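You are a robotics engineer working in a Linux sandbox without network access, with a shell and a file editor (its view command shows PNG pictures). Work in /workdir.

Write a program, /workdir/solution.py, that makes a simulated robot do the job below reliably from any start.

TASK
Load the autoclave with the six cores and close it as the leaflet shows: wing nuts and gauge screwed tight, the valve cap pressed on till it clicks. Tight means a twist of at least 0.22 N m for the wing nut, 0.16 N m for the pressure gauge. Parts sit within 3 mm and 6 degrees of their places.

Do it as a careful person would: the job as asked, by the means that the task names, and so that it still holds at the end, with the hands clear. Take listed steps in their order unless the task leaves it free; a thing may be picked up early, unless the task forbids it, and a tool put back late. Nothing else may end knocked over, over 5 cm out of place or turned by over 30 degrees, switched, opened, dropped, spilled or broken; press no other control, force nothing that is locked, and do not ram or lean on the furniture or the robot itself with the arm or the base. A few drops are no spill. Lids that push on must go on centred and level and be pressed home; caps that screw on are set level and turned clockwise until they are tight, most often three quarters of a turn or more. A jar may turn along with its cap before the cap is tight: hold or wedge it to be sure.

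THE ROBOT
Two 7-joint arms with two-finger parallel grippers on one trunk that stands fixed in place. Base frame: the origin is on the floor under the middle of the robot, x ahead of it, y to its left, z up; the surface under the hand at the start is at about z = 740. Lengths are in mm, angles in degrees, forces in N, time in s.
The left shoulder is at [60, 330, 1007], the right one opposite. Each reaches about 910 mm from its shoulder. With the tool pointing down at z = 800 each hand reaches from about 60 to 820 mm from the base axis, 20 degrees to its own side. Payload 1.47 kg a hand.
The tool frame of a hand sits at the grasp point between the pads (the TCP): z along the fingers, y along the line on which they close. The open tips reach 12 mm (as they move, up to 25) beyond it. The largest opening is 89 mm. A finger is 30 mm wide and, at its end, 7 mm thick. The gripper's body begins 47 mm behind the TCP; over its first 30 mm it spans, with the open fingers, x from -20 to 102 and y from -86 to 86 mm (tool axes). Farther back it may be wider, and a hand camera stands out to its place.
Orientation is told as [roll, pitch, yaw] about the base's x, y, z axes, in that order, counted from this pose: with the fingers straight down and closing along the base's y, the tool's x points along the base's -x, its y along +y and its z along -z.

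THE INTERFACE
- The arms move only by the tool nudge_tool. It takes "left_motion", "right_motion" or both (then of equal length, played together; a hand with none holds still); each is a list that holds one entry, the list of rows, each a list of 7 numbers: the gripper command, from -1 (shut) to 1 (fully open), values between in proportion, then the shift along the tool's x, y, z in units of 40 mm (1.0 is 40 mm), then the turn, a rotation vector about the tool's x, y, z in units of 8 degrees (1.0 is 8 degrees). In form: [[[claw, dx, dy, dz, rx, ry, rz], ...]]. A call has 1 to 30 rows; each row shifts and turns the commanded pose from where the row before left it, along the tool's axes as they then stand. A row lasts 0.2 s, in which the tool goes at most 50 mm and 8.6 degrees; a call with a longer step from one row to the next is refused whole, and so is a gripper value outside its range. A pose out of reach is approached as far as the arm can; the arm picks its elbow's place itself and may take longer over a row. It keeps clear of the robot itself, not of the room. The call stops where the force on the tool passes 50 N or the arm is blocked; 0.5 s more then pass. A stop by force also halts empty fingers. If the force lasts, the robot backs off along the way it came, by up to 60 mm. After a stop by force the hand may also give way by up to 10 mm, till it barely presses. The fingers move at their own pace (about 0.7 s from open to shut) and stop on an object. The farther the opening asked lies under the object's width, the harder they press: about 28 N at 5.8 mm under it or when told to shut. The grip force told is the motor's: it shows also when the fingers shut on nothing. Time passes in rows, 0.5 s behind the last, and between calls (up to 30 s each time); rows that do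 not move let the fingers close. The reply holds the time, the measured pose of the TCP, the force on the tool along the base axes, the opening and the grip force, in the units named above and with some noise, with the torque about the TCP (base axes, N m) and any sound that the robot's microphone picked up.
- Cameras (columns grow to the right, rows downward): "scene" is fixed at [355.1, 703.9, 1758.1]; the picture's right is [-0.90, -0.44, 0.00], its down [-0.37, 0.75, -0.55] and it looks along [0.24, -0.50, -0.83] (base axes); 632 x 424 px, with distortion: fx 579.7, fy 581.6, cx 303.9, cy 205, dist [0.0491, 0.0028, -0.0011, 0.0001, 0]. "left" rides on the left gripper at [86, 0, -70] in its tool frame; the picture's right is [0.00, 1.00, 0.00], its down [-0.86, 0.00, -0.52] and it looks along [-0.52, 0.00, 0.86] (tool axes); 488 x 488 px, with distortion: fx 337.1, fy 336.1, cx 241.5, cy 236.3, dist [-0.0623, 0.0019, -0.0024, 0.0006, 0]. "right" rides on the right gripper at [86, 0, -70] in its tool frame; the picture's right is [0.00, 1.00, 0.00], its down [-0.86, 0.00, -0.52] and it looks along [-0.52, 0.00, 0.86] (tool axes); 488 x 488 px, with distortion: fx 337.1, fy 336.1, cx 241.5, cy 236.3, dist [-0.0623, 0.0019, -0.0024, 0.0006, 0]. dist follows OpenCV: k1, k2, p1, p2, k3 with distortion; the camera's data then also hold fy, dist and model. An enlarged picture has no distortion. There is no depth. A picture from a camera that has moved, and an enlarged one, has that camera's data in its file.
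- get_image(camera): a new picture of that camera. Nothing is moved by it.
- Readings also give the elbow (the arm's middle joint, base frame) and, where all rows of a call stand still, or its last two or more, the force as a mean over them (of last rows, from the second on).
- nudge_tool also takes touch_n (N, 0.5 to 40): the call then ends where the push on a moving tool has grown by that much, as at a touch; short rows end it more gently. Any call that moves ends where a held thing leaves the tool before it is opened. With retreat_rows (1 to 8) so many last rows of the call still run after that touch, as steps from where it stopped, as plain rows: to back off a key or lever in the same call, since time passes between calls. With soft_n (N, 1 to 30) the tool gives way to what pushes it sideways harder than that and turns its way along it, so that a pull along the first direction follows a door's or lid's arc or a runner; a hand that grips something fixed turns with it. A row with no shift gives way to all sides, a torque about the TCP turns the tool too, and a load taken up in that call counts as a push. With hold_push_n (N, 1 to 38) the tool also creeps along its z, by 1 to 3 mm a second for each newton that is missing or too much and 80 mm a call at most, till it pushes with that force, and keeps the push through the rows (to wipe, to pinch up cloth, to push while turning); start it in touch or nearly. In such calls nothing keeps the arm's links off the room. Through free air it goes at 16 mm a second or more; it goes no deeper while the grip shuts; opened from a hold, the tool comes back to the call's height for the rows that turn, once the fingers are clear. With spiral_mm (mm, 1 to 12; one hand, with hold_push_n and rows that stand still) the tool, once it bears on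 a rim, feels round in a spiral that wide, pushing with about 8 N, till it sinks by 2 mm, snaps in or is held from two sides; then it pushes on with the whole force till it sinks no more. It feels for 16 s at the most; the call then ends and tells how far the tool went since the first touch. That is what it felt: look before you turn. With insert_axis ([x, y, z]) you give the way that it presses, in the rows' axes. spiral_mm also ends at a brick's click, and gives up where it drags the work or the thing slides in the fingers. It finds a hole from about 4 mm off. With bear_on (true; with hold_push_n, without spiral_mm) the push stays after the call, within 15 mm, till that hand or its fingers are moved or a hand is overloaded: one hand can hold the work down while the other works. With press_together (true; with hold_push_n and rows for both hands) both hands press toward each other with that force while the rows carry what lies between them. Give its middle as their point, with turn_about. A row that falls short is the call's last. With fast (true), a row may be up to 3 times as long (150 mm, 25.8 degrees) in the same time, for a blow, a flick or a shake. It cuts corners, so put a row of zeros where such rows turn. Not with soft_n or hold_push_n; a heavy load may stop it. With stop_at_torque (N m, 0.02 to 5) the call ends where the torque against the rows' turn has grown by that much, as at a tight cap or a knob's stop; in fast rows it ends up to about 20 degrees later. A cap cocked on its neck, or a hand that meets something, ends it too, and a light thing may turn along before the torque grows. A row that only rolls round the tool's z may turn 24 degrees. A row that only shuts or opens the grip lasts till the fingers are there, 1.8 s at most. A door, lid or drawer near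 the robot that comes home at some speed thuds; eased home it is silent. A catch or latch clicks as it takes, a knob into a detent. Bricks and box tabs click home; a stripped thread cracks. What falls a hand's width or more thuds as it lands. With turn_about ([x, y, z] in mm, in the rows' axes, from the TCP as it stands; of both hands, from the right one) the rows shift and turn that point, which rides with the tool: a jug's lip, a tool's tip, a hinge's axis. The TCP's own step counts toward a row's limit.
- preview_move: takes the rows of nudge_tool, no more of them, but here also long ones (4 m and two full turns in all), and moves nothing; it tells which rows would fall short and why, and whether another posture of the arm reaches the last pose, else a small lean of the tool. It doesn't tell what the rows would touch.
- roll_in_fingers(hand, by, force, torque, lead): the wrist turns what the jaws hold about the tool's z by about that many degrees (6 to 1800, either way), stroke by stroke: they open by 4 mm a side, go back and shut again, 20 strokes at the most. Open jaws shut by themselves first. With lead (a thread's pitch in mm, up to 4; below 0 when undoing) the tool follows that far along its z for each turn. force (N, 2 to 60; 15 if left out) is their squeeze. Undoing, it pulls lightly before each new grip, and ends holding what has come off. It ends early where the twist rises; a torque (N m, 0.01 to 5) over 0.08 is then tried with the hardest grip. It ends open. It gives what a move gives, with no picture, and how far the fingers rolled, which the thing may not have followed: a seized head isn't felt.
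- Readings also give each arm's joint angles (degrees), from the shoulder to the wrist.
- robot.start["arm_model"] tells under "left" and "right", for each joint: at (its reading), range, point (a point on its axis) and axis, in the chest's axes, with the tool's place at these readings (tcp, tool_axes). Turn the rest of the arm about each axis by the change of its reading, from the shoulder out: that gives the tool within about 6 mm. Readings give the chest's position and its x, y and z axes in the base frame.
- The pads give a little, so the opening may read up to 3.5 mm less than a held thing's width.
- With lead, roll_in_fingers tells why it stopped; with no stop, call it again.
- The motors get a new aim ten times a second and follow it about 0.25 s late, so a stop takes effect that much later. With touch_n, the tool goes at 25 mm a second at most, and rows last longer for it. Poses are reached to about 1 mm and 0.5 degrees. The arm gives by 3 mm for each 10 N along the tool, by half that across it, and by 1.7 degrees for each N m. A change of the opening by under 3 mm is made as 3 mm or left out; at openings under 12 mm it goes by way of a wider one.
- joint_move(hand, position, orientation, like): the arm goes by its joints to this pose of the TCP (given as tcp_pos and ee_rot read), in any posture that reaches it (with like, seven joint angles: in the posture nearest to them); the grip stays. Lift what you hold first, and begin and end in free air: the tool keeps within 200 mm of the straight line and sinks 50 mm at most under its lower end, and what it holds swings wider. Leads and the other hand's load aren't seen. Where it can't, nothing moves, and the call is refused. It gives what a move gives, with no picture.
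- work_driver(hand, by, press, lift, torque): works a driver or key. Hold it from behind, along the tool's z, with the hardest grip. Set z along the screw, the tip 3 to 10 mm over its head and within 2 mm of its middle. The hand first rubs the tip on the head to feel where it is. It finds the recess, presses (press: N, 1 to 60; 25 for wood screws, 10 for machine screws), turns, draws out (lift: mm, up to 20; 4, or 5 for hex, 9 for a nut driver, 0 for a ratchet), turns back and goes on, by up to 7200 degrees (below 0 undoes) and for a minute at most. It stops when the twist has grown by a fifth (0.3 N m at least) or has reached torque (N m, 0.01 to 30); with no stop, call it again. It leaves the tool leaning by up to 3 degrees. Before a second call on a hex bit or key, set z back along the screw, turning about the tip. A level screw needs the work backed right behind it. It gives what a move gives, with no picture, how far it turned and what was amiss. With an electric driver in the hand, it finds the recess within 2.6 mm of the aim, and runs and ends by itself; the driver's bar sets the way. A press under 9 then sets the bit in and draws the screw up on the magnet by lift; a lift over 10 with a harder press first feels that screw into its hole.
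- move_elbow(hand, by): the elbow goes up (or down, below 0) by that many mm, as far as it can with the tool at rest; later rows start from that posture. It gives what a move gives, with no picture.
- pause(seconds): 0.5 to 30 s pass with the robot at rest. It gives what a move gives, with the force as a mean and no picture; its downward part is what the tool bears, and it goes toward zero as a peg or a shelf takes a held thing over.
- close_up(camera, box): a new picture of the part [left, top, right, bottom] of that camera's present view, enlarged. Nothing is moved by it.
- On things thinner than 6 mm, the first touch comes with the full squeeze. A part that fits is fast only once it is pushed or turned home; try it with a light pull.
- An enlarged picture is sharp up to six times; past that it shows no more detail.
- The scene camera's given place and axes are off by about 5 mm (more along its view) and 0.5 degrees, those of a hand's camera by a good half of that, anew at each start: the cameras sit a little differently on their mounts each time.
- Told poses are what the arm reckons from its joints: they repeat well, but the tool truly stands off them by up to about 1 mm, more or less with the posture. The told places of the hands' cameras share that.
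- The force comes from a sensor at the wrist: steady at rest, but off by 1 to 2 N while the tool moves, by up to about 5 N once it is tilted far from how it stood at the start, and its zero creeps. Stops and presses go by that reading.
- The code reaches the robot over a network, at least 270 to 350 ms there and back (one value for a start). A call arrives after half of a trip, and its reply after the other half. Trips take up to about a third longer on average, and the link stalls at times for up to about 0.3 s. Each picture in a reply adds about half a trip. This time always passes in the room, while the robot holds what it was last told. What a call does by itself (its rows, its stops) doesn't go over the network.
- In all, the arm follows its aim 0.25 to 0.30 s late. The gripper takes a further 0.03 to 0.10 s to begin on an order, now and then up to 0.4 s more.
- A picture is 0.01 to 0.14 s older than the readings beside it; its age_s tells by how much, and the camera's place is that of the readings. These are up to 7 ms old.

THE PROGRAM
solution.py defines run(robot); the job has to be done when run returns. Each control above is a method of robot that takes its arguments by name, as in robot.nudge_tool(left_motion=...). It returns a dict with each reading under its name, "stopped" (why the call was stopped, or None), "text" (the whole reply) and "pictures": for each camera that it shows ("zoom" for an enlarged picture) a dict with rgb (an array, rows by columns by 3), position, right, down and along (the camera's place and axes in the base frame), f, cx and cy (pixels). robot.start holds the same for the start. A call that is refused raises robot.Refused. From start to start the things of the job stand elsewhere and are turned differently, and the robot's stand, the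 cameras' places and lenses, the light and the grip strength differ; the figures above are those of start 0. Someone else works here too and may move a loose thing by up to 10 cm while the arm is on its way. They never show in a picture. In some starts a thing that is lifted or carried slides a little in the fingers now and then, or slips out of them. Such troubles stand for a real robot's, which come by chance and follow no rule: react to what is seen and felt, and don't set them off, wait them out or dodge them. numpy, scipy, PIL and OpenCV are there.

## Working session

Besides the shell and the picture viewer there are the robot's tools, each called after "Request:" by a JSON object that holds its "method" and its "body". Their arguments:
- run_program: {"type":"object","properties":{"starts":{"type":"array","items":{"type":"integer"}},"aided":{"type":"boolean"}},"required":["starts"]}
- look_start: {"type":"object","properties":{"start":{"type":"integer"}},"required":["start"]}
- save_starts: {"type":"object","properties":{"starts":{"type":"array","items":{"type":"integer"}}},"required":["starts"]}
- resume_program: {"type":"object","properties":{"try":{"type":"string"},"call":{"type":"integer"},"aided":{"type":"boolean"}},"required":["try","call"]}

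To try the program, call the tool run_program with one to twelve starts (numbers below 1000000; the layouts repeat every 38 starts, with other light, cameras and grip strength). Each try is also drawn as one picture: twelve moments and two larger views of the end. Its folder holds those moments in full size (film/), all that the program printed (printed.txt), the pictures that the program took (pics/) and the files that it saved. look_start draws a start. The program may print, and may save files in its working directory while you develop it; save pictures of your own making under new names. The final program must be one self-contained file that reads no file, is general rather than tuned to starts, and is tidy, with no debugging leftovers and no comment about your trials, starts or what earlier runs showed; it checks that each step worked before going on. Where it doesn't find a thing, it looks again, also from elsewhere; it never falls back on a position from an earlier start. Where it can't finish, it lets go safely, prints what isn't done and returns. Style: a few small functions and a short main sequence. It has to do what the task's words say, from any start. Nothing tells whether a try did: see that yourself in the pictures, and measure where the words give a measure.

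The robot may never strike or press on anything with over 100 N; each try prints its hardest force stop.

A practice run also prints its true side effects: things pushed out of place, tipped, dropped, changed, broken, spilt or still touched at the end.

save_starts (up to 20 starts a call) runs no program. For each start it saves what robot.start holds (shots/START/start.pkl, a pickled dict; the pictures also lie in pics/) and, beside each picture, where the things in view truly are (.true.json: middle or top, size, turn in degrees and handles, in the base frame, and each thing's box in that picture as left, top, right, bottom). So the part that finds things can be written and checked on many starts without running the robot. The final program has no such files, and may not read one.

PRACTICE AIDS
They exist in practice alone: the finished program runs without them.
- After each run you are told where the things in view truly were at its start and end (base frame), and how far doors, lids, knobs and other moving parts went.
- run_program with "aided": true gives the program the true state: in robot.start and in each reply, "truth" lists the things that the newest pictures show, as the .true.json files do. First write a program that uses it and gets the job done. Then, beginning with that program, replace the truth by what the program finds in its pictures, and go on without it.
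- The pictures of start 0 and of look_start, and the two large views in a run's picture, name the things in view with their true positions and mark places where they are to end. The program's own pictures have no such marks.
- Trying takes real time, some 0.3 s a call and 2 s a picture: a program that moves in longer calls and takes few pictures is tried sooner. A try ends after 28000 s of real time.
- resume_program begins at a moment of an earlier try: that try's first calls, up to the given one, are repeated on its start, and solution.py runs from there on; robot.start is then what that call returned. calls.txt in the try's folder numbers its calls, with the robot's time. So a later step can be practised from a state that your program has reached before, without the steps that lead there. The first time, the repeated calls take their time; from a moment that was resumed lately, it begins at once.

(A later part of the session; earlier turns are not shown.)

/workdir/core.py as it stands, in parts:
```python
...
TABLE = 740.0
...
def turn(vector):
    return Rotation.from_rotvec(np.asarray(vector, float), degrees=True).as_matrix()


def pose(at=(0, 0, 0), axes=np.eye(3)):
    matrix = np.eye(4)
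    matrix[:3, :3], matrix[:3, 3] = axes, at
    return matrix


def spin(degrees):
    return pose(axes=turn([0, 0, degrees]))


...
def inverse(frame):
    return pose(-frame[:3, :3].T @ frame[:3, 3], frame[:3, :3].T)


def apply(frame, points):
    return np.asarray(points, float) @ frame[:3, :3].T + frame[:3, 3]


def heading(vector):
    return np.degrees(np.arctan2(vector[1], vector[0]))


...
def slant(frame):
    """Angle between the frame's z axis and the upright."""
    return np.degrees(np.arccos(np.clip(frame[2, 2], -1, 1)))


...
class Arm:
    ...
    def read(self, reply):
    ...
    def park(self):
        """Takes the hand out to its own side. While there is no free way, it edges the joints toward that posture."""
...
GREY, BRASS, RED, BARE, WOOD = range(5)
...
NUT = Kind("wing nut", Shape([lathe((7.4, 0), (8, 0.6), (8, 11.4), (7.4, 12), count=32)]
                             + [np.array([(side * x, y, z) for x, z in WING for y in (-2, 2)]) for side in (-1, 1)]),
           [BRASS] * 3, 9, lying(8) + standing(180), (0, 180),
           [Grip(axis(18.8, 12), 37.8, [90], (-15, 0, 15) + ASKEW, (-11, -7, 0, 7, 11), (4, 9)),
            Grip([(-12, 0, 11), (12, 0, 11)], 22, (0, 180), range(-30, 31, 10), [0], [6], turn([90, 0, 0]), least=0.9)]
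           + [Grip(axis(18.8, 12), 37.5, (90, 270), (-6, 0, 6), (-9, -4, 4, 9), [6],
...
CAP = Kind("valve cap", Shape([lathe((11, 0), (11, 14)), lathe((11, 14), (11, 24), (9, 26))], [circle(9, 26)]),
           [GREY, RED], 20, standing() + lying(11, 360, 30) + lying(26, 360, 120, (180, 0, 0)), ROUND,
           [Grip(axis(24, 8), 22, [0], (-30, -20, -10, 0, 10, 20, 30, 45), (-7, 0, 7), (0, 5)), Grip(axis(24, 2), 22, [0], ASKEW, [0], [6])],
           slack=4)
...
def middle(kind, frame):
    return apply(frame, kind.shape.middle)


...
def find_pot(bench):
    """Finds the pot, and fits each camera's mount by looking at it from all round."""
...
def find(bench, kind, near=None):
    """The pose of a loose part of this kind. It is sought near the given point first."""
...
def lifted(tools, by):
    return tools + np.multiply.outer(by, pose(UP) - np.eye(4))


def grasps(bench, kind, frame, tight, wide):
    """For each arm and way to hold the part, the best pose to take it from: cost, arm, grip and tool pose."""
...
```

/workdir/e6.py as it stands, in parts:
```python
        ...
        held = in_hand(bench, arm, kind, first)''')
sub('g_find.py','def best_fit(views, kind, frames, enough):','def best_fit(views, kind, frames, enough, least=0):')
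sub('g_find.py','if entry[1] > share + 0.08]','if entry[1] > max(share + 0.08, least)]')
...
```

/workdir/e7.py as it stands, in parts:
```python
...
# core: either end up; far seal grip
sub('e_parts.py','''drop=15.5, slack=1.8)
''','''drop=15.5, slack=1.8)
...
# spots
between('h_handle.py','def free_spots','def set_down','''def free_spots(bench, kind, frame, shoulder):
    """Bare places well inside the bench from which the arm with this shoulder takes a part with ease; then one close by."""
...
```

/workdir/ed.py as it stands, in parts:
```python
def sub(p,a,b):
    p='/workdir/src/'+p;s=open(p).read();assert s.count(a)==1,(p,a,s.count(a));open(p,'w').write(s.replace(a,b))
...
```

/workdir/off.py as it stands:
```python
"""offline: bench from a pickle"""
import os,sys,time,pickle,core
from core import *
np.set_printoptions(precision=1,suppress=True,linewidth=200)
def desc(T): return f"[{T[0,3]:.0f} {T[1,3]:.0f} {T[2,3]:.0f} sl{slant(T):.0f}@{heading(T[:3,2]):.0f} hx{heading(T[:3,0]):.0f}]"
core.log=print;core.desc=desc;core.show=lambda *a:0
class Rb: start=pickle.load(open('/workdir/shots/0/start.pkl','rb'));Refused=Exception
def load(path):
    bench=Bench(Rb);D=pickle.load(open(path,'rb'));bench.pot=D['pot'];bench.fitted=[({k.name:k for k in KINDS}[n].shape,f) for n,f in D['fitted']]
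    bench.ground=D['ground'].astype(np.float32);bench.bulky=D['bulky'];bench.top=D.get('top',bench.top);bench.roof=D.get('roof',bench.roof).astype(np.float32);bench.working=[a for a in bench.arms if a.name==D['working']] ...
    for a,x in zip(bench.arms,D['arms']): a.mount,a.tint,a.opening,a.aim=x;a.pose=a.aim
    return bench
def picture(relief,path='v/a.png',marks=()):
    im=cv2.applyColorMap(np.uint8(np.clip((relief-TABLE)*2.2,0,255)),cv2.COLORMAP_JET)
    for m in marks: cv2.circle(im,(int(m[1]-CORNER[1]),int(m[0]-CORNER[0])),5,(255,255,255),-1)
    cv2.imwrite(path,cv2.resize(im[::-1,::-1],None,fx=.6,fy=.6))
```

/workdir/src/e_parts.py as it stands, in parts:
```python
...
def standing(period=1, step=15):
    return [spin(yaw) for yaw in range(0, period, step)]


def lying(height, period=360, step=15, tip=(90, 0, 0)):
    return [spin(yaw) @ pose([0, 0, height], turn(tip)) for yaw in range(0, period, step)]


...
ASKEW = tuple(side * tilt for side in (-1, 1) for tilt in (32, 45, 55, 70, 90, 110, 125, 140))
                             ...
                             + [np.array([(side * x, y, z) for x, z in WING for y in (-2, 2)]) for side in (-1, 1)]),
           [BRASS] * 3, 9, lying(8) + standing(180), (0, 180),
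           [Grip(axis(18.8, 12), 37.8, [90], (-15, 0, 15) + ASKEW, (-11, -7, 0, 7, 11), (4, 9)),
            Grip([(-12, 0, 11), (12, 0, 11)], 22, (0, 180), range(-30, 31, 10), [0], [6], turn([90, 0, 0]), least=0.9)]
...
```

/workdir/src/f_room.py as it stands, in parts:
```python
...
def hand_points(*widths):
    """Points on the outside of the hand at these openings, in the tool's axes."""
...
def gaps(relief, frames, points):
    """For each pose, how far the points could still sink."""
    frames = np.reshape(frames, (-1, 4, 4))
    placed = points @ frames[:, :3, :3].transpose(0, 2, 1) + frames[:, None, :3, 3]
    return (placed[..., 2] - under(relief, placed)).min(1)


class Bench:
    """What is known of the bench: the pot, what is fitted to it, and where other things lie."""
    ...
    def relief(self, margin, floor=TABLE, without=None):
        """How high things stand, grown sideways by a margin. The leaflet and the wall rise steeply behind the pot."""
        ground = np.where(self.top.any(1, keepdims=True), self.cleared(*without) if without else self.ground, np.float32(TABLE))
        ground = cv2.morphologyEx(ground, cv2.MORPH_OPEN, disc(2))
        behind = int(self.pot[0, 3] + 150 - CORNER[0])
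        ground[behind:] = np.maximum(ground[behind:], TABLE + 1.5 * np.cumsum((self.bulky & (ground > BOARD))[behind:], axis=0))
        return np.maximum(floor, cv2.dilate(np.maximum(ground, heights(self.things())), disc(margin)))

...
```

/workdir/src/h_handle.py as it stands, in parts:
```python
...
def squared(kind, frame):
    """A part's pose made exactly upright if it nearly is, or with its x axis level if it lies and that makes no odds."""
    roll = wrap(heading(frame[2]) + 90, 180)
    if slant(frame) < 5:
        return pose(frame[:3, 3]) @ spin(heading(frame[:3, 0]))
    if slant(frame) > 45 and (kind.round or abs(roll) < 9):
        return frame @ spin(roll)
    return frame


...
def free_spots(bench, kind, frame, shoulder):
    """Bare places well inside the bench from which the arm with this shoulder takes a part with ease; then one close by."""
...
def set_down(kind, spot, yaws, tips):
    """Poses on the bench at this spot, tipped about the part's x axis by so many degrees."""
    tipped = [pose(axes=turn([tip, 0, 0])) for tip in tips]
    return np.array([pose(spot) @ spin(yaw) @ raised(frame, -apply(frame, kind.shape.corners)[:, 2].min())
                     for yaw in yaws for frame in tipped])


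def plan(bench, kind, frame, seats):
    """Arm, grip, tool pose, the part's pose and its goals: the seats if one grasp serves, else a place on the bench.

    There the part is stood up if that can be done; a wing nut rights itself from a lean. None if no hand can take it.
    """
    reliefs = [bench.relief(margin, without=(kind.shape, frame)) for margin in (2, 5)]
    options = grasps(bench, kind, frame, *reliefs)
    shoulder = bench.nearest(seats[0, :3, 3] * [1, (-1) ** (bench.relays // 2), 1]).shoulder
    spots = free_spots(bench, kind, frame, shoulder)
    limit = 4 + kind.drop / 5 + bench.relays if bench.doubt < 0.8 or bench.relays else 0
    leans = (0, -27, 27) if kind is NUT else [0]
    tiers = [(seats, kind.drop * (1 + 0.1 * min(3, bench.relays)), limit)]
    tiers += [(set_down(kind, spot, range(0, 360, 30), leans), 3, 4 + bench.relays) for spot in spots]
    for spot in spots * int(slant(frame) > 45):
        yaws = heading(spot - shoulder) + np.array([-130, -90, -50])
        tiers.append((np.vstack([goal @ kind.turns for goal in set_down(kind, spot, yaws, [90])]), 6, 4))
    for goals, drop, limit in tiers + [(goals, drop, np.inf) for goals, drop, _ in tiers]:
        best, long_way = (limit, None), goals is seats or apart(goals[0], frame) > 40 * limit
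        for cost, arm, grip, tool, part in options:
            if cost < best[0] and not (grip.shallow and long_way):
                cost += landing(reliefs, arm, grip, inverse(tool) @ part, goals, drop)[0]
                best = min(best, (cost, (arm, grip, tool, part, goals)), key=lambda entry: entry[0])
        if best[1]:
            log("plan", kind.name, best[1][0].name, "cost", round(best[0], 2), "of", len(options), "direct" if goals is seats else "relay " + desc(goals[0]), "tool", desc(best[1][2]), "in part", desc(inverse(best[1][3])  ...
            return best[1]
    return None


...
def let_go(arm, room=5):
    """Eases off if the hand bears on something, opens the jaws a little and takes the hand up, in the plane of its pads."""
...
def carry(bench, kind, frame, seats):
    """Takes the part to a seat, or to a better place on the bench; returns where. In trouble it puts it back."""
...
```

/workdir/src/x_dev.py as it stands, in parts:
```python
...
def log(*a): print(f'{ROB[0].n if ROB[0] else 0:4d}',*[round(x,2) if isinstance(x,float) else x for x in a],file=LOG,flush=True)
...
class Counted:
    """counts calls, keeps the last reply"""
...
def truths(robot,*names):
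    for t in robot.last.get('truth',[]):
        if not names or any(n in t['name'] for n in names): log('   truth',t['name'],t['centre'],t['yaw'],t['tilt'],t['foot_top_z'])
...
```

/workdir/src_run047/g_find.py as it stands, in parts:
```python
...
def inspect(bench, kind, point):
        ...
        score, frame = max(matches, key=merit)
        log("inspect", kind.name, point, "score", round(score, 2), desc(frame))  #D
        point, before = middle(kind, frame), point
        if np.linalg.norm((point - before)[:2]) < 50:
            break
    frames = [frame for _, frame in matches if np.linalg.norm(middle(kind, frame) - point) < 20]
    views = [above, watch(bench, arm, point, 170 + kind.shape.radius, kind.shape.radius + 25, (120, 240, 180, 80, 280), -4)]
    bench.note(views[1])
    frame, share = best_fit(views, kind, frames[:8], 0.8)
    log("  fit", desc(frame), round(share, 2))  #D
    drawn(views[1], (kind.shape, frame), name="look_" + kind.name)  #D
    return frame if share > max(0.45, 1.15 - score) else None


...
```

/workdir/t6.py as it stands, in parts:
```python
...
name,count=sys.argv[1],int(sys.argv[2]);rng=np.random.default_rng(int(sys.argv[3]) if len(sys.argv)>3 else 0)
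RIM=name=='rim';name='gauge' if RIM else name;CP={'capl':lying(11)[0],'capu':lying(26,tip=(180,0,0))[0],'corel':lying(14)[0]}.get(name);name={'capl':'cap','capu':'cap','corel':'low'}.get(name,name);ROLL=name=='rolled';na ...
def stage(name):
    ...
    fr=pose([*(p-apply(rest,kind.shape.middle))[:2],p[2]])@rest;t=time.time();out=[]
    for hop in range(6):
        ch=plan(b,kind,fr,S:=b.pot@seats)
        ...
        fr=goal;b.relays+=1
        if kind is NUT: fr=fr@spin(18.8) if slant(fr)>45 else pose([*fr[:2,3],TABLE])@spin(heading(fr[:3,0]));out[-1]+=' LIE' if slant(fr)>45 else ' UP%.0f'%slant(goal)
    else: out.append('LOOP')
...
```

```bash
cd /workdir; cat src/x_dev.py src/y9.py; cat src/i_steps.py
```

```text
import pickle,os,glob,json,time
EMPTY=False;LOG=open('log.txt','w');SHOT=[0];ROB=[None]
np.set_printoptions(precision=2,suppress=True,linewidth=200)
def log(*a): print(f'{ROB[0].n if ROB[0] else 0:4d}',*[round(x,2) if isinstance(x,float) else x for x in a],file=LOG,flush=True)
def desc(T):
    return f"[{T[0,3]:.1f} {T[1,3]:.1f} {T[2,3]:.1f} sl{slant(T):.1f}@{heading(T[:3,2]):.0f} hx{heading(T[:3,0]):.1f}]"
def show(a,t=''):
    log(t,a.name,desc(a.pose),'err',a.pose[:3,3]-a.aim[:3,3],'w',a.width,'F',a.force,'T',a.torque,*[l[:300].replace("the force on the tool changed by as much as was asked; the commanded pose now lies on the row's line, as far along as the tool got",'TOUCH') for l in a.text.split('\n') if not l.startswith(('left_','right_','chest','left joints','right joints','stops so far'))])
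class Counted:
    """counts calls, keeps the last reply"""
    def __init__(s,robot):
        s.r=robot;s.n=0;s.start=dict(robot.start);s.Refused=robot.Refused;s.last=robot.start;ROB[0]=s
        if 'arm_model' not in s.start: s.start['arm_model']=pickle.load(open('/workdir/shots/0/start.pkl','rb'))['arm_model']
    def __getattr__(s,k):
        def f(**kw):
            s.n+=1;r=getattr(s.r,k)(**kw);s.last=r
            for l in r['text'].split('\n'):
                if any(w in l for w in ('sound','heard','thud','click','crack','left the','slip')): log('   !!',l[:200])
            return r
        return f
def drawn(v,*sf,name=None):
    im=v.rgb.astype(np.uint8).copy()
    for s,f in sf:
        for u in v.project(apply(f,s.outline(v,f)[0])): cv2.circle(im,tuple(np.round(u*16).astype(int).tolist()),12,(0,255,0),-1,cv2.LINE_AA,4)
    n=f'{ROB[0].n:04d}_{name}'.replace(' ','');cv2.putText(im,n,(5,22),0,.7,(255,255,0),2)
    cv2.imwrite(n+'.jpg',im[...,::-1])
def truths(robot,*names):
    for t in robot.last.get('truth',[]):
        if not names or any(n in t['name'] for n in names): log('   truth',t['name'],t['centre'],t['yaw'],t['tilt'],t['foot_top_z'])
def keep(bench,name='bench'):
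    """state for resumed experiments"""
    pickle.dump(dict(pot=bench.pot,fitted=[([k.name for k in KINDS if k.shape is s][0],f) for s,f in bench.fitted],ground=bench.ground.astype(np.uint16),bulky=bench.bulky,top=bench.top,roof=bench.roof.astype(np.uint16),working=bench.working.name,
        arms=[(a.mount,a.tint,a.opening,a.aim) for a in bench.arms]),open(f'{name}{ROB[0].n}.pkl','wb'))
def restore(bench,path):
    D=pickle.load(open(path,'rb'));bench.pot=D['pot'];bench.fitted=[({k.name:k for k in KINDS}[n].shape,f) for n,f in D['fitted']]
    bench.ground=D['ground'].astype(np.float32);bench.bulky=D['bulky'];bench.top=D.get('top',bench.top);bench.roof=D.get('roof',bench.roof).astype(np.float32);bench.working=[a for a in bench.arms if a.name==D['working']][0]
    for a,x in zip(bench.arms,D['arms']): a.mount,a.tint,a.opening,a.aim=x


whole=run
def run(robot):
    whole(Counted(robot))


# ---------------------------------------------------------------- fastening

Thread = namedtuple("Thread", "pitch home tips thickness opening torque")
THREADS = {NUT: Thread(1.25, 19, 16, 4, 48, 0.4), GAUGE: Thread(1.5, 40, 40, 22, 64, 0.34)}


def overhead(bench, point):
    """The arm that reaches the point from the most nearly upright, and its pose there at the end of a stroke."""
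    options = []
    for arm, lean in product(bench.arms, (0, 1.5, 3, 5, 8)):
        bearing = heading(point - arm.shoulder)
        end = pose(point, turn(polar(lean, bearing - 90)) @ pointing(bearing + 90)) @ pose([0, 0, -tip_reach(4)])
        ease = np.interp(arm.solve(raised(end, 22))[1][0], [-99, -20, 15], [-79, 0, 3])
        options.append((ease - 2 * lean + (arm is bench.working), arm, end))
    return max(options, key=lambda option: option[0])[1:]


def tighten(arm, limit, torque):
    """Creeps round by up to so many degrees; tells whether the twist, read at rest, got this high."""
    while limit > 0:
        before = arm.aim
        if arm.move(before @ spin(25), twist=1, stop_at_torque=max(0.05, torque - max(0, arm.torque[2]))):
            show(arm, "    creep")  #D
            for _ in range(4):
                arm.move(arm.aim @ spin(1), rest=2)
                log("    twist", round(torque, 2), arm.torque, arm.width)  #D
                if arm.torque[2] >= torque:
                    return True
        limit -= max(4, wrap(heading(before[:3, 1]) - heading(arm.aim[:3, 1])))
        log("    crept", round(limit), arm.torque, arm.width)  #D
    return False


def screw(bench, kind, seat, tight):
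    """Turns a part by its flat faces, half a turn at a time, until it is nearly home or tight. Its seat follows."""
    thread = THREADS[kind]
    arm, end = overhead(bench, apply(bench.pot @ seat, [0, 0, thread.tips]))
    left, arm.opening = wrap(heading((bench.pot @ seat)[:3, 0]) - heading(end[:3, 1]), 180) + 90, thread.opening
    glide(bench, arm, end @ spin(-left))
    if lower(arm, end @ spin(-left)) > 3:
        raise Trouble(f"the hand does not get down to the {kind.name}")
    rubs = False
    for _ in range(24):
        start, zero = arm.aim, arm.torque[2]
        arm.grip(0)
        if abs(arm.width - thread.thickness) > 2.5:
            raise Trouble(f"the jaws have missed the {kind.name}")
        free = min(left, (seat[2, 3] - thread.home) / thread.pitch * 360 - 60)
        if free > 5 and not rubs:
            rubs = arm.move(start @ spin(free / 2), start @ spin(free), twist=12, stop_at_torque=0.12)
            done = not tight and (rubs or free < left)
        else:
            done = not tight or tighten(arm, left - 10, zero + thread.torque)
        stroke = wrap(heading(start[:3, 1]) - heading(arm.aim[:3, 1]) - 90) + 90
        sunk = min(thread.pitch * stroke / 360, seat[2, 3] - thread.home)
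        seat[:], left, arm.opening = raised(seat, -sunk) @ spin(-stroke), left - stroke, thread.opening
        show(arm, f"  stroke {stroke:.0f} z {seat[2, 3]:.2f}")  #D
        if done:
            log("  screwed", kind.name, tight, desc(seat), "to go", round((seat[2, 3] - thread.home) / thread.pitch * 360))  #D
            arm.move(arm.aim, raised(arm.aim, kind.shape.corners[:, 2].max() - thread.tips + 12), step=6)
            return
        end, back = raised(end, -sunk), 180 * (left < 40)
        arm.move(arm.aim, *[end @ spin(-left - back * share) for share in (0, 0.5, 1)], twist=23.5)
        left += back
    raise Trouble(f"the {kind.name} does not get tight")


def press(bench, kind, seat):
    """Presses the cap home with the shut finger tips, which keep clear of the gauge."""
    frame, heard = bench.pot @ seat, "".join(arm.heard for arm in bench.arms)
    outward = heading(frame[:3, 3] - bench.pot[:3, 3])
    top = apply(frame, [0, 0, 23 + tip_reach(0)]) + polar(7, outward)
    tools = np.array([pose(top, pointing(outward + yaw)) for yaw in (0, 180)])
    arm, tool = tips_over(bench, tools, np.ones(2, bool))
    arm.heard = heard
    if not 0.5 < lower(arm, tool) < 7:
        raise Trouble(f"the {kind.name} is not felt on the valve")
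    zero = arm.force[2]
    for _ in range(14):
        arm.move(raised(arm.aim, -2), step=1, rest=2)
        show(arm, "  press")  #D
        clicked = "snap" in arm.heard or "click" in arm.heard
        if arm.force[2] - zero > (15 if clicked else 36):
            break
    arm.move(raised(arm.aim, 60), step=10)
    if not clicked:
        raise Trouble(f"the {kind.name} has not clicked")


# ---------------------------------------------------------------- the steps

def check(bench, kind, seat, strict):
    """Looks at a seat from two sides; returns the pose of the part on it, or None. Both are in the pot's axes.

    A strict look asks for better proof that a part is there, or that a core is cocked.
    """
    views, radius = [], kind.shape.radius + (55 if kind is CORE else 15)
    for leans in ((16, 26, 8), (-14, -7, 0)):
        goal = bench.pot @ seat
        views.append(watch(bench, bench.working, middle(kind, goal), 230, radius, (180, 130, 230, 100, 260), leans=leans))
        refit_pot(bench, bench.working, (kind.shape, goal))
        views[-1].rebase(bench.pot)
    starts = seat @ np.array(standing(180) if kind in THREADS else standing())
    frame, share = best_fit(views, kind, list(starts), 0 if kind is GAUGE else 0.9, 0.84 * (strict and kind is CORE))
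    log("  check", kind.name, desc(frame), "seat", desc(seat), round(share, 2))  #D
    for view in views: drawn(view, (kind.shape, frame), name=f"check{views.index(view)}_" + kind.name)  #D
    empty = fit(views, RING, seat, (1, 1, 0.1, 0.1, 0.1, 0.1), 2)[1] - 0.25 if kind is CORE else 0
    log("    empty", empty)  #D
    if share < (max(0.45, empty) if kind is CORE else 0.5 + 0.08 * strict) or frame[2, 3] < seat[2, 3] - 3:
        return None
    if kind is CORE:
        refit_tray(bench, views, frame)
    return frame


def refit_tray(bench, views, core):
    """Follows the tray that was put in last, which a core may have nudged."""
    shape, seat = [entry for entry in bench.fitted if entry[0] is not CORE.shape][-1]
    for view in views:
        view.blockers = [entry for entry in view.blockers if entry[0] is not shape] + [(CORE.shape, core)]
    frame, share = fit(views, shape, seat, (1, 1, 0.03, 0.05, 0.05, 2), 2)
    log("  tray", desc(seat), "->", desc(frame), round(share, 2), "core in tray", apply(inverse(frame), core[:3, 3]))  #D
    if share > 0.4:
        seat[:] = frame


def sits(frame, seats):
    """Whether a part in this pose is in its place."""
    askew = np.abs(wrap(heading(frame[:3, 0]) - heading(seats[:, :3, 0].T))).min()
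    return apart(frame, seats[0]) < 2.8 and frame[2, 3] - seats[0, 2, 3] < 3 and slant(frame) < 5.5 and askew < 4


def persist(step, bench, kind, *details):
    """Repeats a step that runs into trouble, each time a little differently."""
    bench.doubt, bench.relays, bench.near = 0, 0, None
    while True:
        try:
            return step(bench, kind, *details)
        except (Trouble, bench.robot.Refused) as trouble:
            log("TROUBLE", trouble)  #D
            bench.doubt, bench.near = bench.doubt + 0.3, bench.working.pose[:3, 3]
            let_go(bench.working)
            if bench.doubt > 3:
                raise Lost(trouble) from None


def install(bench, kind, seats, base=np.eye(4)):
    """Fetches a part and sets it on one of the seats on the base. That and the pose returned are in the pot's axes."""
    frame = check(bench, kind, base @ seats[0], True) if bench.doubt else None
    for _ in range(10):
        placed, goals = True, base @ seats
        if frame is not None and sits(frame, goals):
            seat = pose([*frame[:2, 3], goals[0, 2, 3]]) @ spin(heading(frame[:3, 0]))
            bench.fitted.append((kind.shape, seat))
            keep(bench)  #D
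            return seat
        cocked = frame is not None and kind is CORE and slant(frame) < 25
        if cocked:
            coax(bench, bench.pot @ frame, bench.pot @ goals[0])
        else:
            frame = find(bench, kind, bench.near) if frame is None else bench.pot @ frame
            goal, placed = carry(bench, kind, frame, bench.pot @ goals)
            bench.near = middle(kind, goal)
        frame = check(bench, kind, goals[0], cocked) if placed else None
    raise Trouble(f"the {kind.name} does not go into its place")


def load_tray(bench, kind, seat, level):
    """Puts a tray into the pot and a core into each of its rings. Returns the tray's pose."""
    tray = persist(install, bench, kind, seat @ kind.turns)
    for ring in RINGS:
        persist(install, bench, CORE, pose(ring + level * UP) @ ANY_TURN, tray)
    return tray


def load_cores(bench):
    carrier = load_tray(bench, CARRIER, pose(-80 * UP), 4)
    load_tray(bench, SHELF, pose([*carrier[:2, 3], -46]), 3)


def cover_pot(bench):
    persist(install, bench, SEAL, ANY_TURN)
    persist(install, bench, LID, pose(8 * UP) @ spin(-90) @ LID.turns)
    for stud in STUDS:
        persist(install, bench, WASHER, pose(stud + 14 * UP) @ ANY_TURN)


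def fasten_nuts(bench):
    """Runs each nut down, and only then tightens them crosswise, so that the lid stays level."""
    nuts = []
    for stud in STUDS:
        nuts.append(persist(install, bench, NUT, pose(stud + 26.5 * UP) @ ANY_TURN))
        persist(screw, bench, NUT, nuts[-1], False)
    for nut in nuts[::2] + nuts[1::2]:
        persist(screw, bench, NUT, nut, True)


def fit_gauge(bench):
    persist(screw, bench, GAUGE, persist(install, bench, GAUGE, pose(44.5 * UP) @ ANY_TURN), True)


def fit_cap(bench):
    persist(press, bench, CAP, persist(install, bench, CAP, pose(polar(36, -90, 20.5)) @ ANY_TURN))


def run(robot):
    bench = Bench(robot)
    steps = {"finding the pot": find_pot, "loading the cores": load_cores, "seal, lid and washers": cover_pot,
             "wing nuts": fasten_nuts, "gauge": fit_gauge, "valve cap": fit_cap}
    try:
        for name, step in list(steps.items()):
            step(bench)
            del steps[name]
    except (Lost, robot.Refused) as reason:
        log("LOST", reason)  #D
        print(f"Not done: {'; '.join(steps)} ({reason}).")
    else:
        print("The autoclave is loaded and closed.")
    bench.working.park()
```

```bash
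cd /workdir; python3 - <<'E'
from core import *
print(-apply(pose(axes=turn([120,0,0])),NUT.shape.corners)[:,2].min())
E
grep calibrated runs/048_start16/log.txt; ls runs/048_start16/pics | grep -E "^(17[0-9]|19[0-9])"; cat runs/048_start16/pics/194_zoom.json | head -c 700; cat ed.py
```

```text
12.682050807568872
  54 calibrated right [648.5 59.9 840.1 sl0.1@-123 hx0.2] 0.9 [-3.1 -4.0 1.6 sl0.2@-39 hx-0.0]
  78 calibrated left [649.2 60.0 840.1 sl0.1@-145 hx0.1] 0.84 [1.0 -0.1 -3.1 sl0.3@-5 hx-0.1]
173_zoom.json
173_zoom.png
192_zoom.json
192_zoom.png
def sub(p,a,b):
    p='/workdir/src/'+p;s=open(p).read();assert s.count(a)==1,(p,a,s.count(a));open(p,'w').write(s.replace(a,b))
def between(p,a,b,new):
    p='/workdir/src/'+p;s=open(p).read();i=s.index(a);j=s.index(b,i) if b else len(s);open(p,'w').write(s[:i]+new+s[j:])cat: runs/048_start16/pics/194_zoom.json: No such file or directory
```

```bash
cd /workdir; python3 - <<'E'
from ed import *
sub('e_parts.py','''           [BRASS] * 3, 9, lying(8) + standing(180), (0, 180),''','''           [BRASS] * 3, 9, lying(8) + standing(180) + lying(12.7, tip=(120, 0, 0)) + lying(21.9, 180, tip=(180, 0, 0)), (0, 180),''')
sub('g_find.py','frames[:8]','frames[:14]')
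sub('h_handle.py','if slant(frame) > 45 and (kind.round','if 45 < slant(frame) < 175 and (kind.round')
s=open('/workdir/t6.py').read()
s=s.replace("'corel':lying(14)[0]}","'corel':lying(14)[0],'nut120':lying(12.7,tip=(120,0,0))[0],'nut180':lying(21.9,tip=(180,0,0))[0]}").replace("'corel':'low'}","'corel':'low','nut120':'nut','nut180':'nut'}")
open('/workdir/t6.py','w').write(s)
E
./mk.sh y9; (python3 t6.py nut120 10 1 > v/o1.txt &  python3 t6.py nut180 10 2 > v/o2.txt; wait); cat v/o1.txt v/o2.txt; nproc
```

```text
Still running in the background as job /tmp/bash_jobs.1000/40a7904718e7 (pid 12307).
```

```bash
cd /workdir; cat v/o1.txt v/o2.txt; nproc; uptime
```

```text
[547.   9.] [ 520. -373.] 462 r g0 c3.8 t65/55 r-3 1s
[547. -91.] [ 467. -259.] 413 r g0 c3.9 t65/55 r-3 1s
[547.   9.] [ 449. -329.] 389 r g0 c1.1 t5/35 r-2 LIE | r g2 c2.7 t10/63 r-3 UP27 | l g0 c0.0 t0/0 r-3 3s
[547. -91.] [ 764. -295.] 705 r g0 c0.7 t5/35 r-2 LIE | r g2 c3.9 t10/63 r-3 UP27 | r g0 c-0.0 t0/0 r-3 2s
[547.  59.] [ 567. -113.] 552 r g0 c0.7 t30/0 r-3 LIE | r g2 c2.4 t10/63 r-3 UP27 | l g0 c0.0 t0/0 r-3 3s
[497.  59.] [ 398. -330.] 338 r g0 c4.2 t65/55 r-3 1s
[597.   9.] [ 418. -388.] 363 r g0 c0.8 t5/35 r-2 LIE | r g2 c2.1 t10/63 r-3 UP27 | r g0 c-0.0 t0/0 r-3 3s
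[647. -41.] [ 752. -427.] 699 r g0 c1.8 t5/35 r-2 LIE | r g2 c3.3 t10/63 r-3 UP27 | r g0 c-0.0 t0/0 r-3 2s
[547. -41.] [ 399. -226.] 355 r g0 c0.9 t30/0 r-3 LIE | l g2 c2.4 t10/63 r-3 UP27 | r g0 c-0.0 t0/0 r-3 2s
[647.   9.] [ 826. -277.] 768 r g0 c2.6 t20/50 r-3 LIE | r g2 c3.5 t10/63 r-3 UP27 | r g0 c0.0 t0/0 r-3 1s
[647. -41.] [ 473. -293.] 415 SHOVE -3.45 r sl166@-90 hx-90] [ -0. -75.] b14 w53 | SHOVE -3.38 r sl166@-90 hx-90] [ 0. 75.] b14 w53 | SHOVE -3.45 r sl166@-90 hx-90] [ -0. -75.] b14 w53 | SHOVE -3.38 r sl166@-90 hx-90] [ 0. 75.] b14 w53 | SHOVE -3.45 r sl166@-90 hx-90] [ -0. -75.] b14 w53 | SHOVE -3.38 r sl166@-90 hx-90] [ 0. 75.] b14 w53 | LOOP 132s
[597. 109.] [449. -48.] 481 SHOVE -2.46 r sl180@0 hx30] [ -0. -75.] b14 w53 | SHOVE -3.4 r sl166@-80 hx-80] [ -0. -75.] b14 w53 | SHOVE -4.13 r sl166@-90 hx-90] [ -0. -75.] b14 w53 | SHOVE -4.5 r sl166@-90 hx-90] [ -0. -75.] b14 w53 | SHOVE -4.48 r sl166@100 hx100] [ -0. -75.] b14 w53 | SHOVE -4.36 r sl166@-90 hx-90] [ 0. 75.] b14 w53 | LOOP 205s
[647.   9.] [ 586. -192.] 544 SHOVE -1.16 r sl180@0 hx-10] [-75.   0.] b14 w53 | SHOVE -2.68 r sl180@0 hx10] [-38. -65.] b14 w53 | SHOVE -2.61 r sl180@0 hx10] [ -0. -75.] b14 w53 | SHOVE -2.46 r sl180@0 hx-0] [ -0. -75.] b14 w53 | SHOVE -2.49 r sl180@0 hx-0] [ 0. 75.] b14 w53 | SHOVE -2.46 r sl180@0 hx-0] [ -0. -75.] b14 w53 | LOOP 224s
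2
 00:59:32 up 10:38,  0 users,  load average: 1.07, 0.99, 0.85
```

```bash
cd /workdir; kill -- -$(cat /tmp/bash_jobs.1000/40a7904718e7/pid); python3 - <<'E'
from ed import *
sub('e_parts.py','(-15, 0, 15) + ASKEW, (-11, -7, 0, 7, 11)','(-15, 0, 15, -153, 153) + ASKEW, (-11, -7, 0, 7, 11)')
E
./mk.sh y9; sed -i 's/for hop in range(6)/for hop in range(int(os.environ.get("HOPS",6)))/' t6.py; HOPS=3 timeout 200 python3 t6.py nut180 8 2
```

```text
[647. -41.] [ 473. -293.] 415 SHOVE -3.45 r sl166@-90 hx-90] [ -0. -75.] b14 w53 | SHOVE -3.38 r sl166@-90 hx-90] [ 0. 75.] b14 w53 | SHOVE -3.45 r sl166@-90 hx-90] [ -0. -75.] b14 w53 | LOOP 74s
[597. 109.] [449. -48.] 481 SHOVE -2.46 r sl180@0 hx30] [ -0. -75.] b14 w53 | SHOVE -3.4 r sl166@-80 hx-80] [ -0. -75.] b14 w53 | SHOVE -4.13 r sl166@-90 hx-90] [ -0. -75.] b14 w53 | LOOP 120s
```

```bash
cd /workdir; cat > t24.py <<'E'
from off import *
b=Bench(Rb);b.ground[:]=TABLE;b.pot=pose([547,9,840])
fr=pose([500,-330,TABLE])@spin(20)@lying(21.9,tip=(180,0,0))[0]
rel=[b.relief(m,without=(NUT.shape,fr)) for m in (2,5)]
g=NUT.grips[0]
tools=fr@g.tools;hand=hand_points(g.width,g.width+12)
ok=tools[:,2,2]<-.38;tools=tools[ok]
t2=lifted(tools,np.maximum(0,1.5-gaps(rel[0],tools,hand)))
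bite=g.bite(inverse(fr)@t2)
for t,u,bb in zip(tools,t2,bite): print(desc(t),round(u[2,3]-t[2,3],1),bb)
o=grasps(b,NUT,fr,*rel);print(len(o),[(round(x[0],1),desc(x[3])) for x in o[:6]])
E
python3 t24.py | awk 'NR<=22 || /^[0-9]/'; grep -n "def hand_points" -A14 src/f_room.py; grep -n "def tip_reach" -A4 src/*.py
```

```text
[494 -312 759 sl153@-70 hx-70] 10.4 0.0
[494 -315 755 sl153@-70 hx-70] 14.8 0.0
[495 -316 761 sl153@-70 hx-70] 8.6 0.0
[496 -318 756 sl153@-70 hx-70] 13.0 0.0
[497 -322 764 sl153@-70 hx-70] 5.4 0.2
[498 -324 760 sl153@-70 hx-70] 9.8 0.36
[499 -327 767 sl153@-70 hx-70] 2.2 0.68
[500 -330 763 sl153@-70 hx-70] 6.7 0.84
[500 -331 769 sl153@-70 hx-70] 0.4 0.92
[501 -333 765 sl153@-70 hx-70] 4.8 0.44
[500 -329 769 sl153@110 hx-70] 0.4 0.92
[499 -327 765 sl153@110 hx-70] 4.8 0.44
[501 -333 767 sl153@110 hx-70] 2.2 0.68
[500 -330 763 sl153@110 hx-70] 6.7 0.84
[503 -338 764 sl153@110 hx-70] 5.4 0.2
[502 -336 760 sl153@110 hx-70] 9.8 0.36
[505 -344 761 sl153@110 hx-70] 8.6 0.0
[504 -342 756 sl153@110 hx-70] 13.0 0.0
[506 -348 759 sl153@110 hx-70] 10.4 0.0
[506 -345 755 sl153@110 hx-70] 14.8 0.0
[492 -309 749 sl125@-70 hx-70] 18.6 0.0
[494 -313 746 sl125@-70 hx-70] 21.5 0.0
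23 [(np.float64(0.3), '[500 -329 769 sl153@110 hx-70]'), (np.float64(0.3), '[500 -331 769 sl153@-70 hx-70]'), (np.float64(0.5), '[500 -330 769 sl153@110 hx-70]'), (np.float64(0.5), '[500 -330 769 sl153@-70 hx-70]'), (np.float64(0.7), '[501 -333 769 sl153@110 hx-70]'), (np.float64(0.7), '[499 -327 769 sl153@-70 hx-70]')]
14:def hand_points(*widths):
15-    """Points on the outside of the hand at these openings, in the tool's axes."""
16-    parts = [lattice((-22, 22), (0, 52), -47), lattice((22, 102), (0, 24), -55), lattice((-57, -22), (0, 38), -75)]
17-    for width in widths:
18-        half, tip = width / 2, tip_reach(width)
19-        parts += [lattice((-15, 15), (half, half + 7), (tip - 40, tip)), lattice((-8.5, 8.5), half + 13.5, (tip - 40, tip - 9.5))]
20-        for back in np.arange(40, 70, 3):
21-            wide = 12.5 if back < 51 else 6.5
22-            parts.append(lattice((-wide, wide), half + np.interp(back, [40, 49, 56.5, 65, 70], [14, 25, 33.5, 50, 55]), tip - back))
23-    return np.vstack(parts + [part * [1, -1, 1] for part in parts] + [lathe(*[(48, z) for z in range(-290, -89, 20)], count=16)])
24-
25-
26-def heights(things):
27-    """A map of how high these things stand, a cell to the mm."""
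28-    image = np.full(CELLS, TABLE, np.float32)
src/b_arm.py:4:def tip_reach(width):
src/b_arm.py-5-    """How far the finger tips stand beyond the TCP at this opening."""
src/b_arm.py-6-    return np.sqrt(55 ** 2 - ((width - 17) / 2) ** 2) - 30.4
src/b_arm.py-7-
src/b_arm.py-8-
```

```bash
cd /workdir; python3 - <<'E'
from ed import *
sub('h_handle.py','set_down(kind, spot, yaws, [90])]), 6, 4))','set_down(kind, spot, yaws, [max(90, slant(frame) - 60)])]), 6, 4))')
s=open('/workdir/t6.py').read()
s=s.replace("if kind is NUT: fr=fr@spin(18.8) if","if kind is CAP and slant(fr)>100: fr=pose([*fr[:2,3],TABLE])@spin(heading(fr[:3,0]))@lying(11)[0]\n        if kind is NUT and slant(fr)<100: fr=fr@spin(18.8) if")
open('/workdir/t6.py','w').write(s)
E
./mk.sh y9; (HOPS=4 timeout 250 python3 t6.py nut180 8 2 & HOPS=4 timeout 250 python3 t6.py capu 6 2 > v/o2.txt; wait); cat v/o2.txt
```

```text
[647. -41.] [ 473. -293.] 415 r g0 c2.9 t40/20 r3 | l g0 c4.2 t65/55 r-3 2s
[597. 109.] [449. -48.] 481 r g0 c2.5 t55/5 r-0 | r g0 c3.5 t65/55 r-3 3s
[647.   9.] [ 586. -192.] 544 l g0 c2.8 t40/20 r3 | l g0 c4.2 t65/55 r-3 2s
[647. 109.] [479.  84.] 486 l g0 c2.4 t55/5 r-0 | l g0 c4.3 t65/55 r-3 2s
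[597.  59.] [ 646. -342.] 586 r g0 c2.1 t55/5 r-0 | r g0 c3.6 t65/55 r-3 2s
[547.   9.] [ 554. -296.] 495 r g0 c2.8 t40/20 r3 | r g0 c3.8 t65/55 r-3 2s
[647.   9.] [477.  77.] 488 l g0 c2.5 t55/5 r-0 | l g0 c4.2 t65/55 r-3 3s
[597. -41.] [ 815. -288.] 757 SHOVE 8.59 r sl166@-10 hx-10] [-75.   0.] b14 w53 | SHOVE 9.09 r sl180@0 hx-10] [ -0. -75.] b14 w53 | SHOVE 6.14 r sl180@0 hx-10] [-65. -38.] b14 w53 | r g0 c3.7 t55/5 r-0 | LOOP 187s
[647. -41.] [ 457. -108.] 455 l g1 c1.1 t40/20 r-3 | l g1 c0.0 t0/0 r-3 | l g0 c2.1 t60/30 r-3 | r g0 c0.4 t10/10 r-3 4s
[547.   9.] [ 636. -124.] 612 r g1 c1.1 t40/20 r-3 | r g1 c1.8 t35/55 r-3 1s
[547. -41.] [379. -66.] 414 l g1 c1.1 t40/20 r-3 | r g1 c0.0 t0/0 r-3 | r g0 c4.1 t60/30 r-3 2s
[597.  59.] [ 577. -360.] 518 r g1 c1.1 t40/20 r-3 | l g1 c1.8 t35/55 r-3 1s
[497. 109.] [ 299. -201.] 272 l g1 c1.1 t40/20 r-3 | l g1 c1.8 t35/55 r-3 1s
[547. 109.] [419. 101.] 426 r g1 c1.1 t40/20 r-3 | l g1 c2.4 t35/55 r-3 1s
```

```bash
cd /workdir; python3 - <<'E'
from ed import *
sub('h_handle.py','''    for spot in spots * int(slant(frame) > 45):
        yaws = heading(spot - shoulder) + np.array([-130, -90, -50])
''','''    for spot in spots * int(slant(frame) > 45):
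        yaws, tip = heading(spot - shoulder) + np.array([-130, -90, -50]), 120 if kind is NUT and slant(frame) > 150 else 90
''')
sub('h_handle.py','[max(90, slant(frame) - 60)]','[tip]')
E
cat > src/y16.py <<'E'


def run(robot):
    bench = Bench(Counted(robot))
    find_pot(bench)
    def put(kind, seats, near=None):
        for _ in range(5):
            frame = find(bench, kind, near)
            truths(bench.robot, 'nut')
            goal, done = carry(bench, kind, frame, seats)
            near = middle(kind, goal)
            if done: return near
    near = None
    for tip in (180, 0, 120, 0):
        try:
            frame = find(bench, NUT, near)
            spot = free_spots(bench, NUT, frame, bench.arms[1].shoulder)[0]
            bench.relays = 3 if tip else 0
            near = put(NUT, set_down(NUT, spot, range(0, 360, 15), [tip]), middle(NUT, frame))
            log("PUT", tip, near)
        except (Trouble, Lost) as e:
            log("TROUBLE", e)
            let_go(bench.working)
    find(bench, NUT, near)
    bench.working.park()
E
./mk.sh y16; cat mk.sh
```

```text
#!/bin/bash
# mk.sh yN : core + dev helpers + main yN
cd /workdir; cat src/[a-w]_*.py src/x_dev.py src/$1.py > solution.py; cat src/[a-w]_*.py > core.py; python3 -m py_compile solution.py
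```

Request:
{"method": "run_program", "body": {"starts": [3,9]}}

```text
start 3: the program ran to its end; ended at 776 s after 392 calls; force stops 0; side effects: none; picture: runs/049_start3/film.png
truly, at the start (base frame, mm): lower carrier middle [746.0, 103.0, 779.0], turned -67.0 degrees; core shelf middle [510.0, 213.0, 754.0], turned -30.0 degrees; concrete core middle [405.0, 314.0, 752.0], turned 107.0 degrees; concrete core middle [523.0, 481.0, 752.0], turned 154.0 degrees; concrete core middle [403.0, 120.0, 752.0], turned -94.0 degrees; concrete core middle [653.0, 393.0, 752.0], turned -37.0 degrees; concrete core middle [535.0, 422.0, 752.0], turned -136.0 degrees; concrete core middle [472.0, 346.0, 752.0], turned -171.0 degrees; red seal middle [666.0, 253.0, 744.0], turned -171.0 degrees; autoclave lid middle [604.0, -215.0, 760.0], turned 178.0 degrees; thick washer middle [433.0, -194.0, 757.0], turned -100.0 degrees; thick washer middle [424.0, -243.0, 757.0], turned -100.0 degrees; thick washer middle [416.0, -292.0, 757.0], turned -100.0 degrees; thick washer middle [407.0, -341.0, 757.0], turned -100.0 degrees; wing nut middle [461.0, 86.0, 748.0], turned 38.0 degrees; wing nut middle [493.0, 31.0, 748.0], turned 131.0 degrees
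truly, at the end (base frame, mm): lower carrier middle [746.0, 103.0, 779.0], turned -67.0 degrees; core shelf middle [510.0, 213.0, 754.0], turned -30.0 degrees; concrete core middle [405.0, 314.0, 752.0], turned 107.0 degrees; concrete core middle [523.0, 481.0, 752.0], turned 154.0 degrees; concrete core middle [403.0, 120.0, 752.0], turned -94.0 degrees; concrete core middle [653.0, 393.0, 752.0], turned -37.0 degrees; concrete core middle [535.0, 422.0, 752.0], turned -136.0 degrees; concrete core middle [472.0, 346.0, 752.0], turned -171.0 degrees; red seal middle [666.0, 253.0, 744.0], turned -171.0 degrees; autoclave lid middle [604.0, -215.0, 760.0], turned 178.0 degrees; thick washer middle [433.0, -194.0, 757.0], turned -100.0 degrees; thick washer middle [424.0, -243.0, 757.0], turned -100.0 degrees; thick washer middle [416.0, -292.0, 757.0], turned -100.0 degrees; thick washer middle [407.0, -341.0, 757.0], turned -100.0 degrees; wing nut middle [488.0, 85.0, 748.0], turned 11.0 degrees; wing nut middle [493.0, 31.0, 748.0], turned 131.0 degrees

start 9: the program ran to its end; ended at 973 s after 497 calls; force stops 0; side effects: none; picture: runs/049_start9/film.png
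truly, at the start (base frame, mm): lower carrier middle [436.0, 203.0, 779.0], turned 179.0 degrees; core shelf middle [321.0, -5.0, 754.0], turned 164.0 degrees; concrete core middle [584.0, 223.0, 752.0], turned 48.0 degrees; concrete core middle [446.0, 351.0, 752.0], turned -87.0 degrees; concrete core middle [288.0, 115.0, 752.0], turned -85.0 degrees; concrete core middle [467.0, 298.0, 752.0], turned 38.0 degrees; concrete core middle [326.0, 346.0, 752.0], turned -58.0 degrees; concrete core middle [343.0, 117.0, 752.0], turned 101.0 degrees; red seal middle [627.0, 332.0, 744.0], turned 176.0 degrees; autoclave lid middle [640.0, -187.0, 760.0], turned -72.0 degrees; thick washer middle [345.0, -165.0, 757.0], turned -90.0 degrees; thick washer middle [345.0, -215.0, 757.0], turned -90.0 degrees; thick washer middle [345.0, -265.0, 757.0], turned -90.0 degrees; thick washer middle [345.0, -315.0, 757.0], turned -90.0 degrees; wing nut middle [288.0, -267.0, 748.0], turned 47.0 degrees; wing nut middle [444.0, -293.0, 748.0], turned 98.0 degrees
truly, at the end (base frame, mm): lower carrier middle [436.0, 203.0, 779.0], turned 179.0 degrees; core shelf middle [321.0, -5.0, 754.0], turned 164.0 degrees; concrete core middle [584.0, 223.0, 752.0], turned 48.0 degrees; concrete core middle [446.0, 351.0, 752.0], turned -87.0 degrees; concrete core middle [288.0, 115.0, 752.0], turned -85.0 degrees; concrete core middle [467.0, 298.0, 752.0], turned 38.0 degrees; concrete core middle [326.0, 346.0, 752.0], turned -58.0 degrees; concrete core middle [343.0, 117.0, 752.0], turned 101.0 degrees; red seal middle [627.0, 332.0, 744.0], turned 176.0 degrees; autoclave lid middle [640.0, -187.0, 760.0], turned -72.0 degrees; thick washer middle [345.0, -165.0, 757.0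], turned -90.0 degrees; thick washer middle [344.0, -215.0, 757.0], turned -90.0 degrees; thick washer middle [344.0, -265.0, 757.0], turned -90.0 degrees; thick washer middle [344.0, -315.0, 757.0], turned -90.0 degrees; wing nut middle [571.0, -104.0, 751.0], turned -6.0 degrees; wing nut middle [444.0, -293.0, 748.0], turned 98.0 degrees
```

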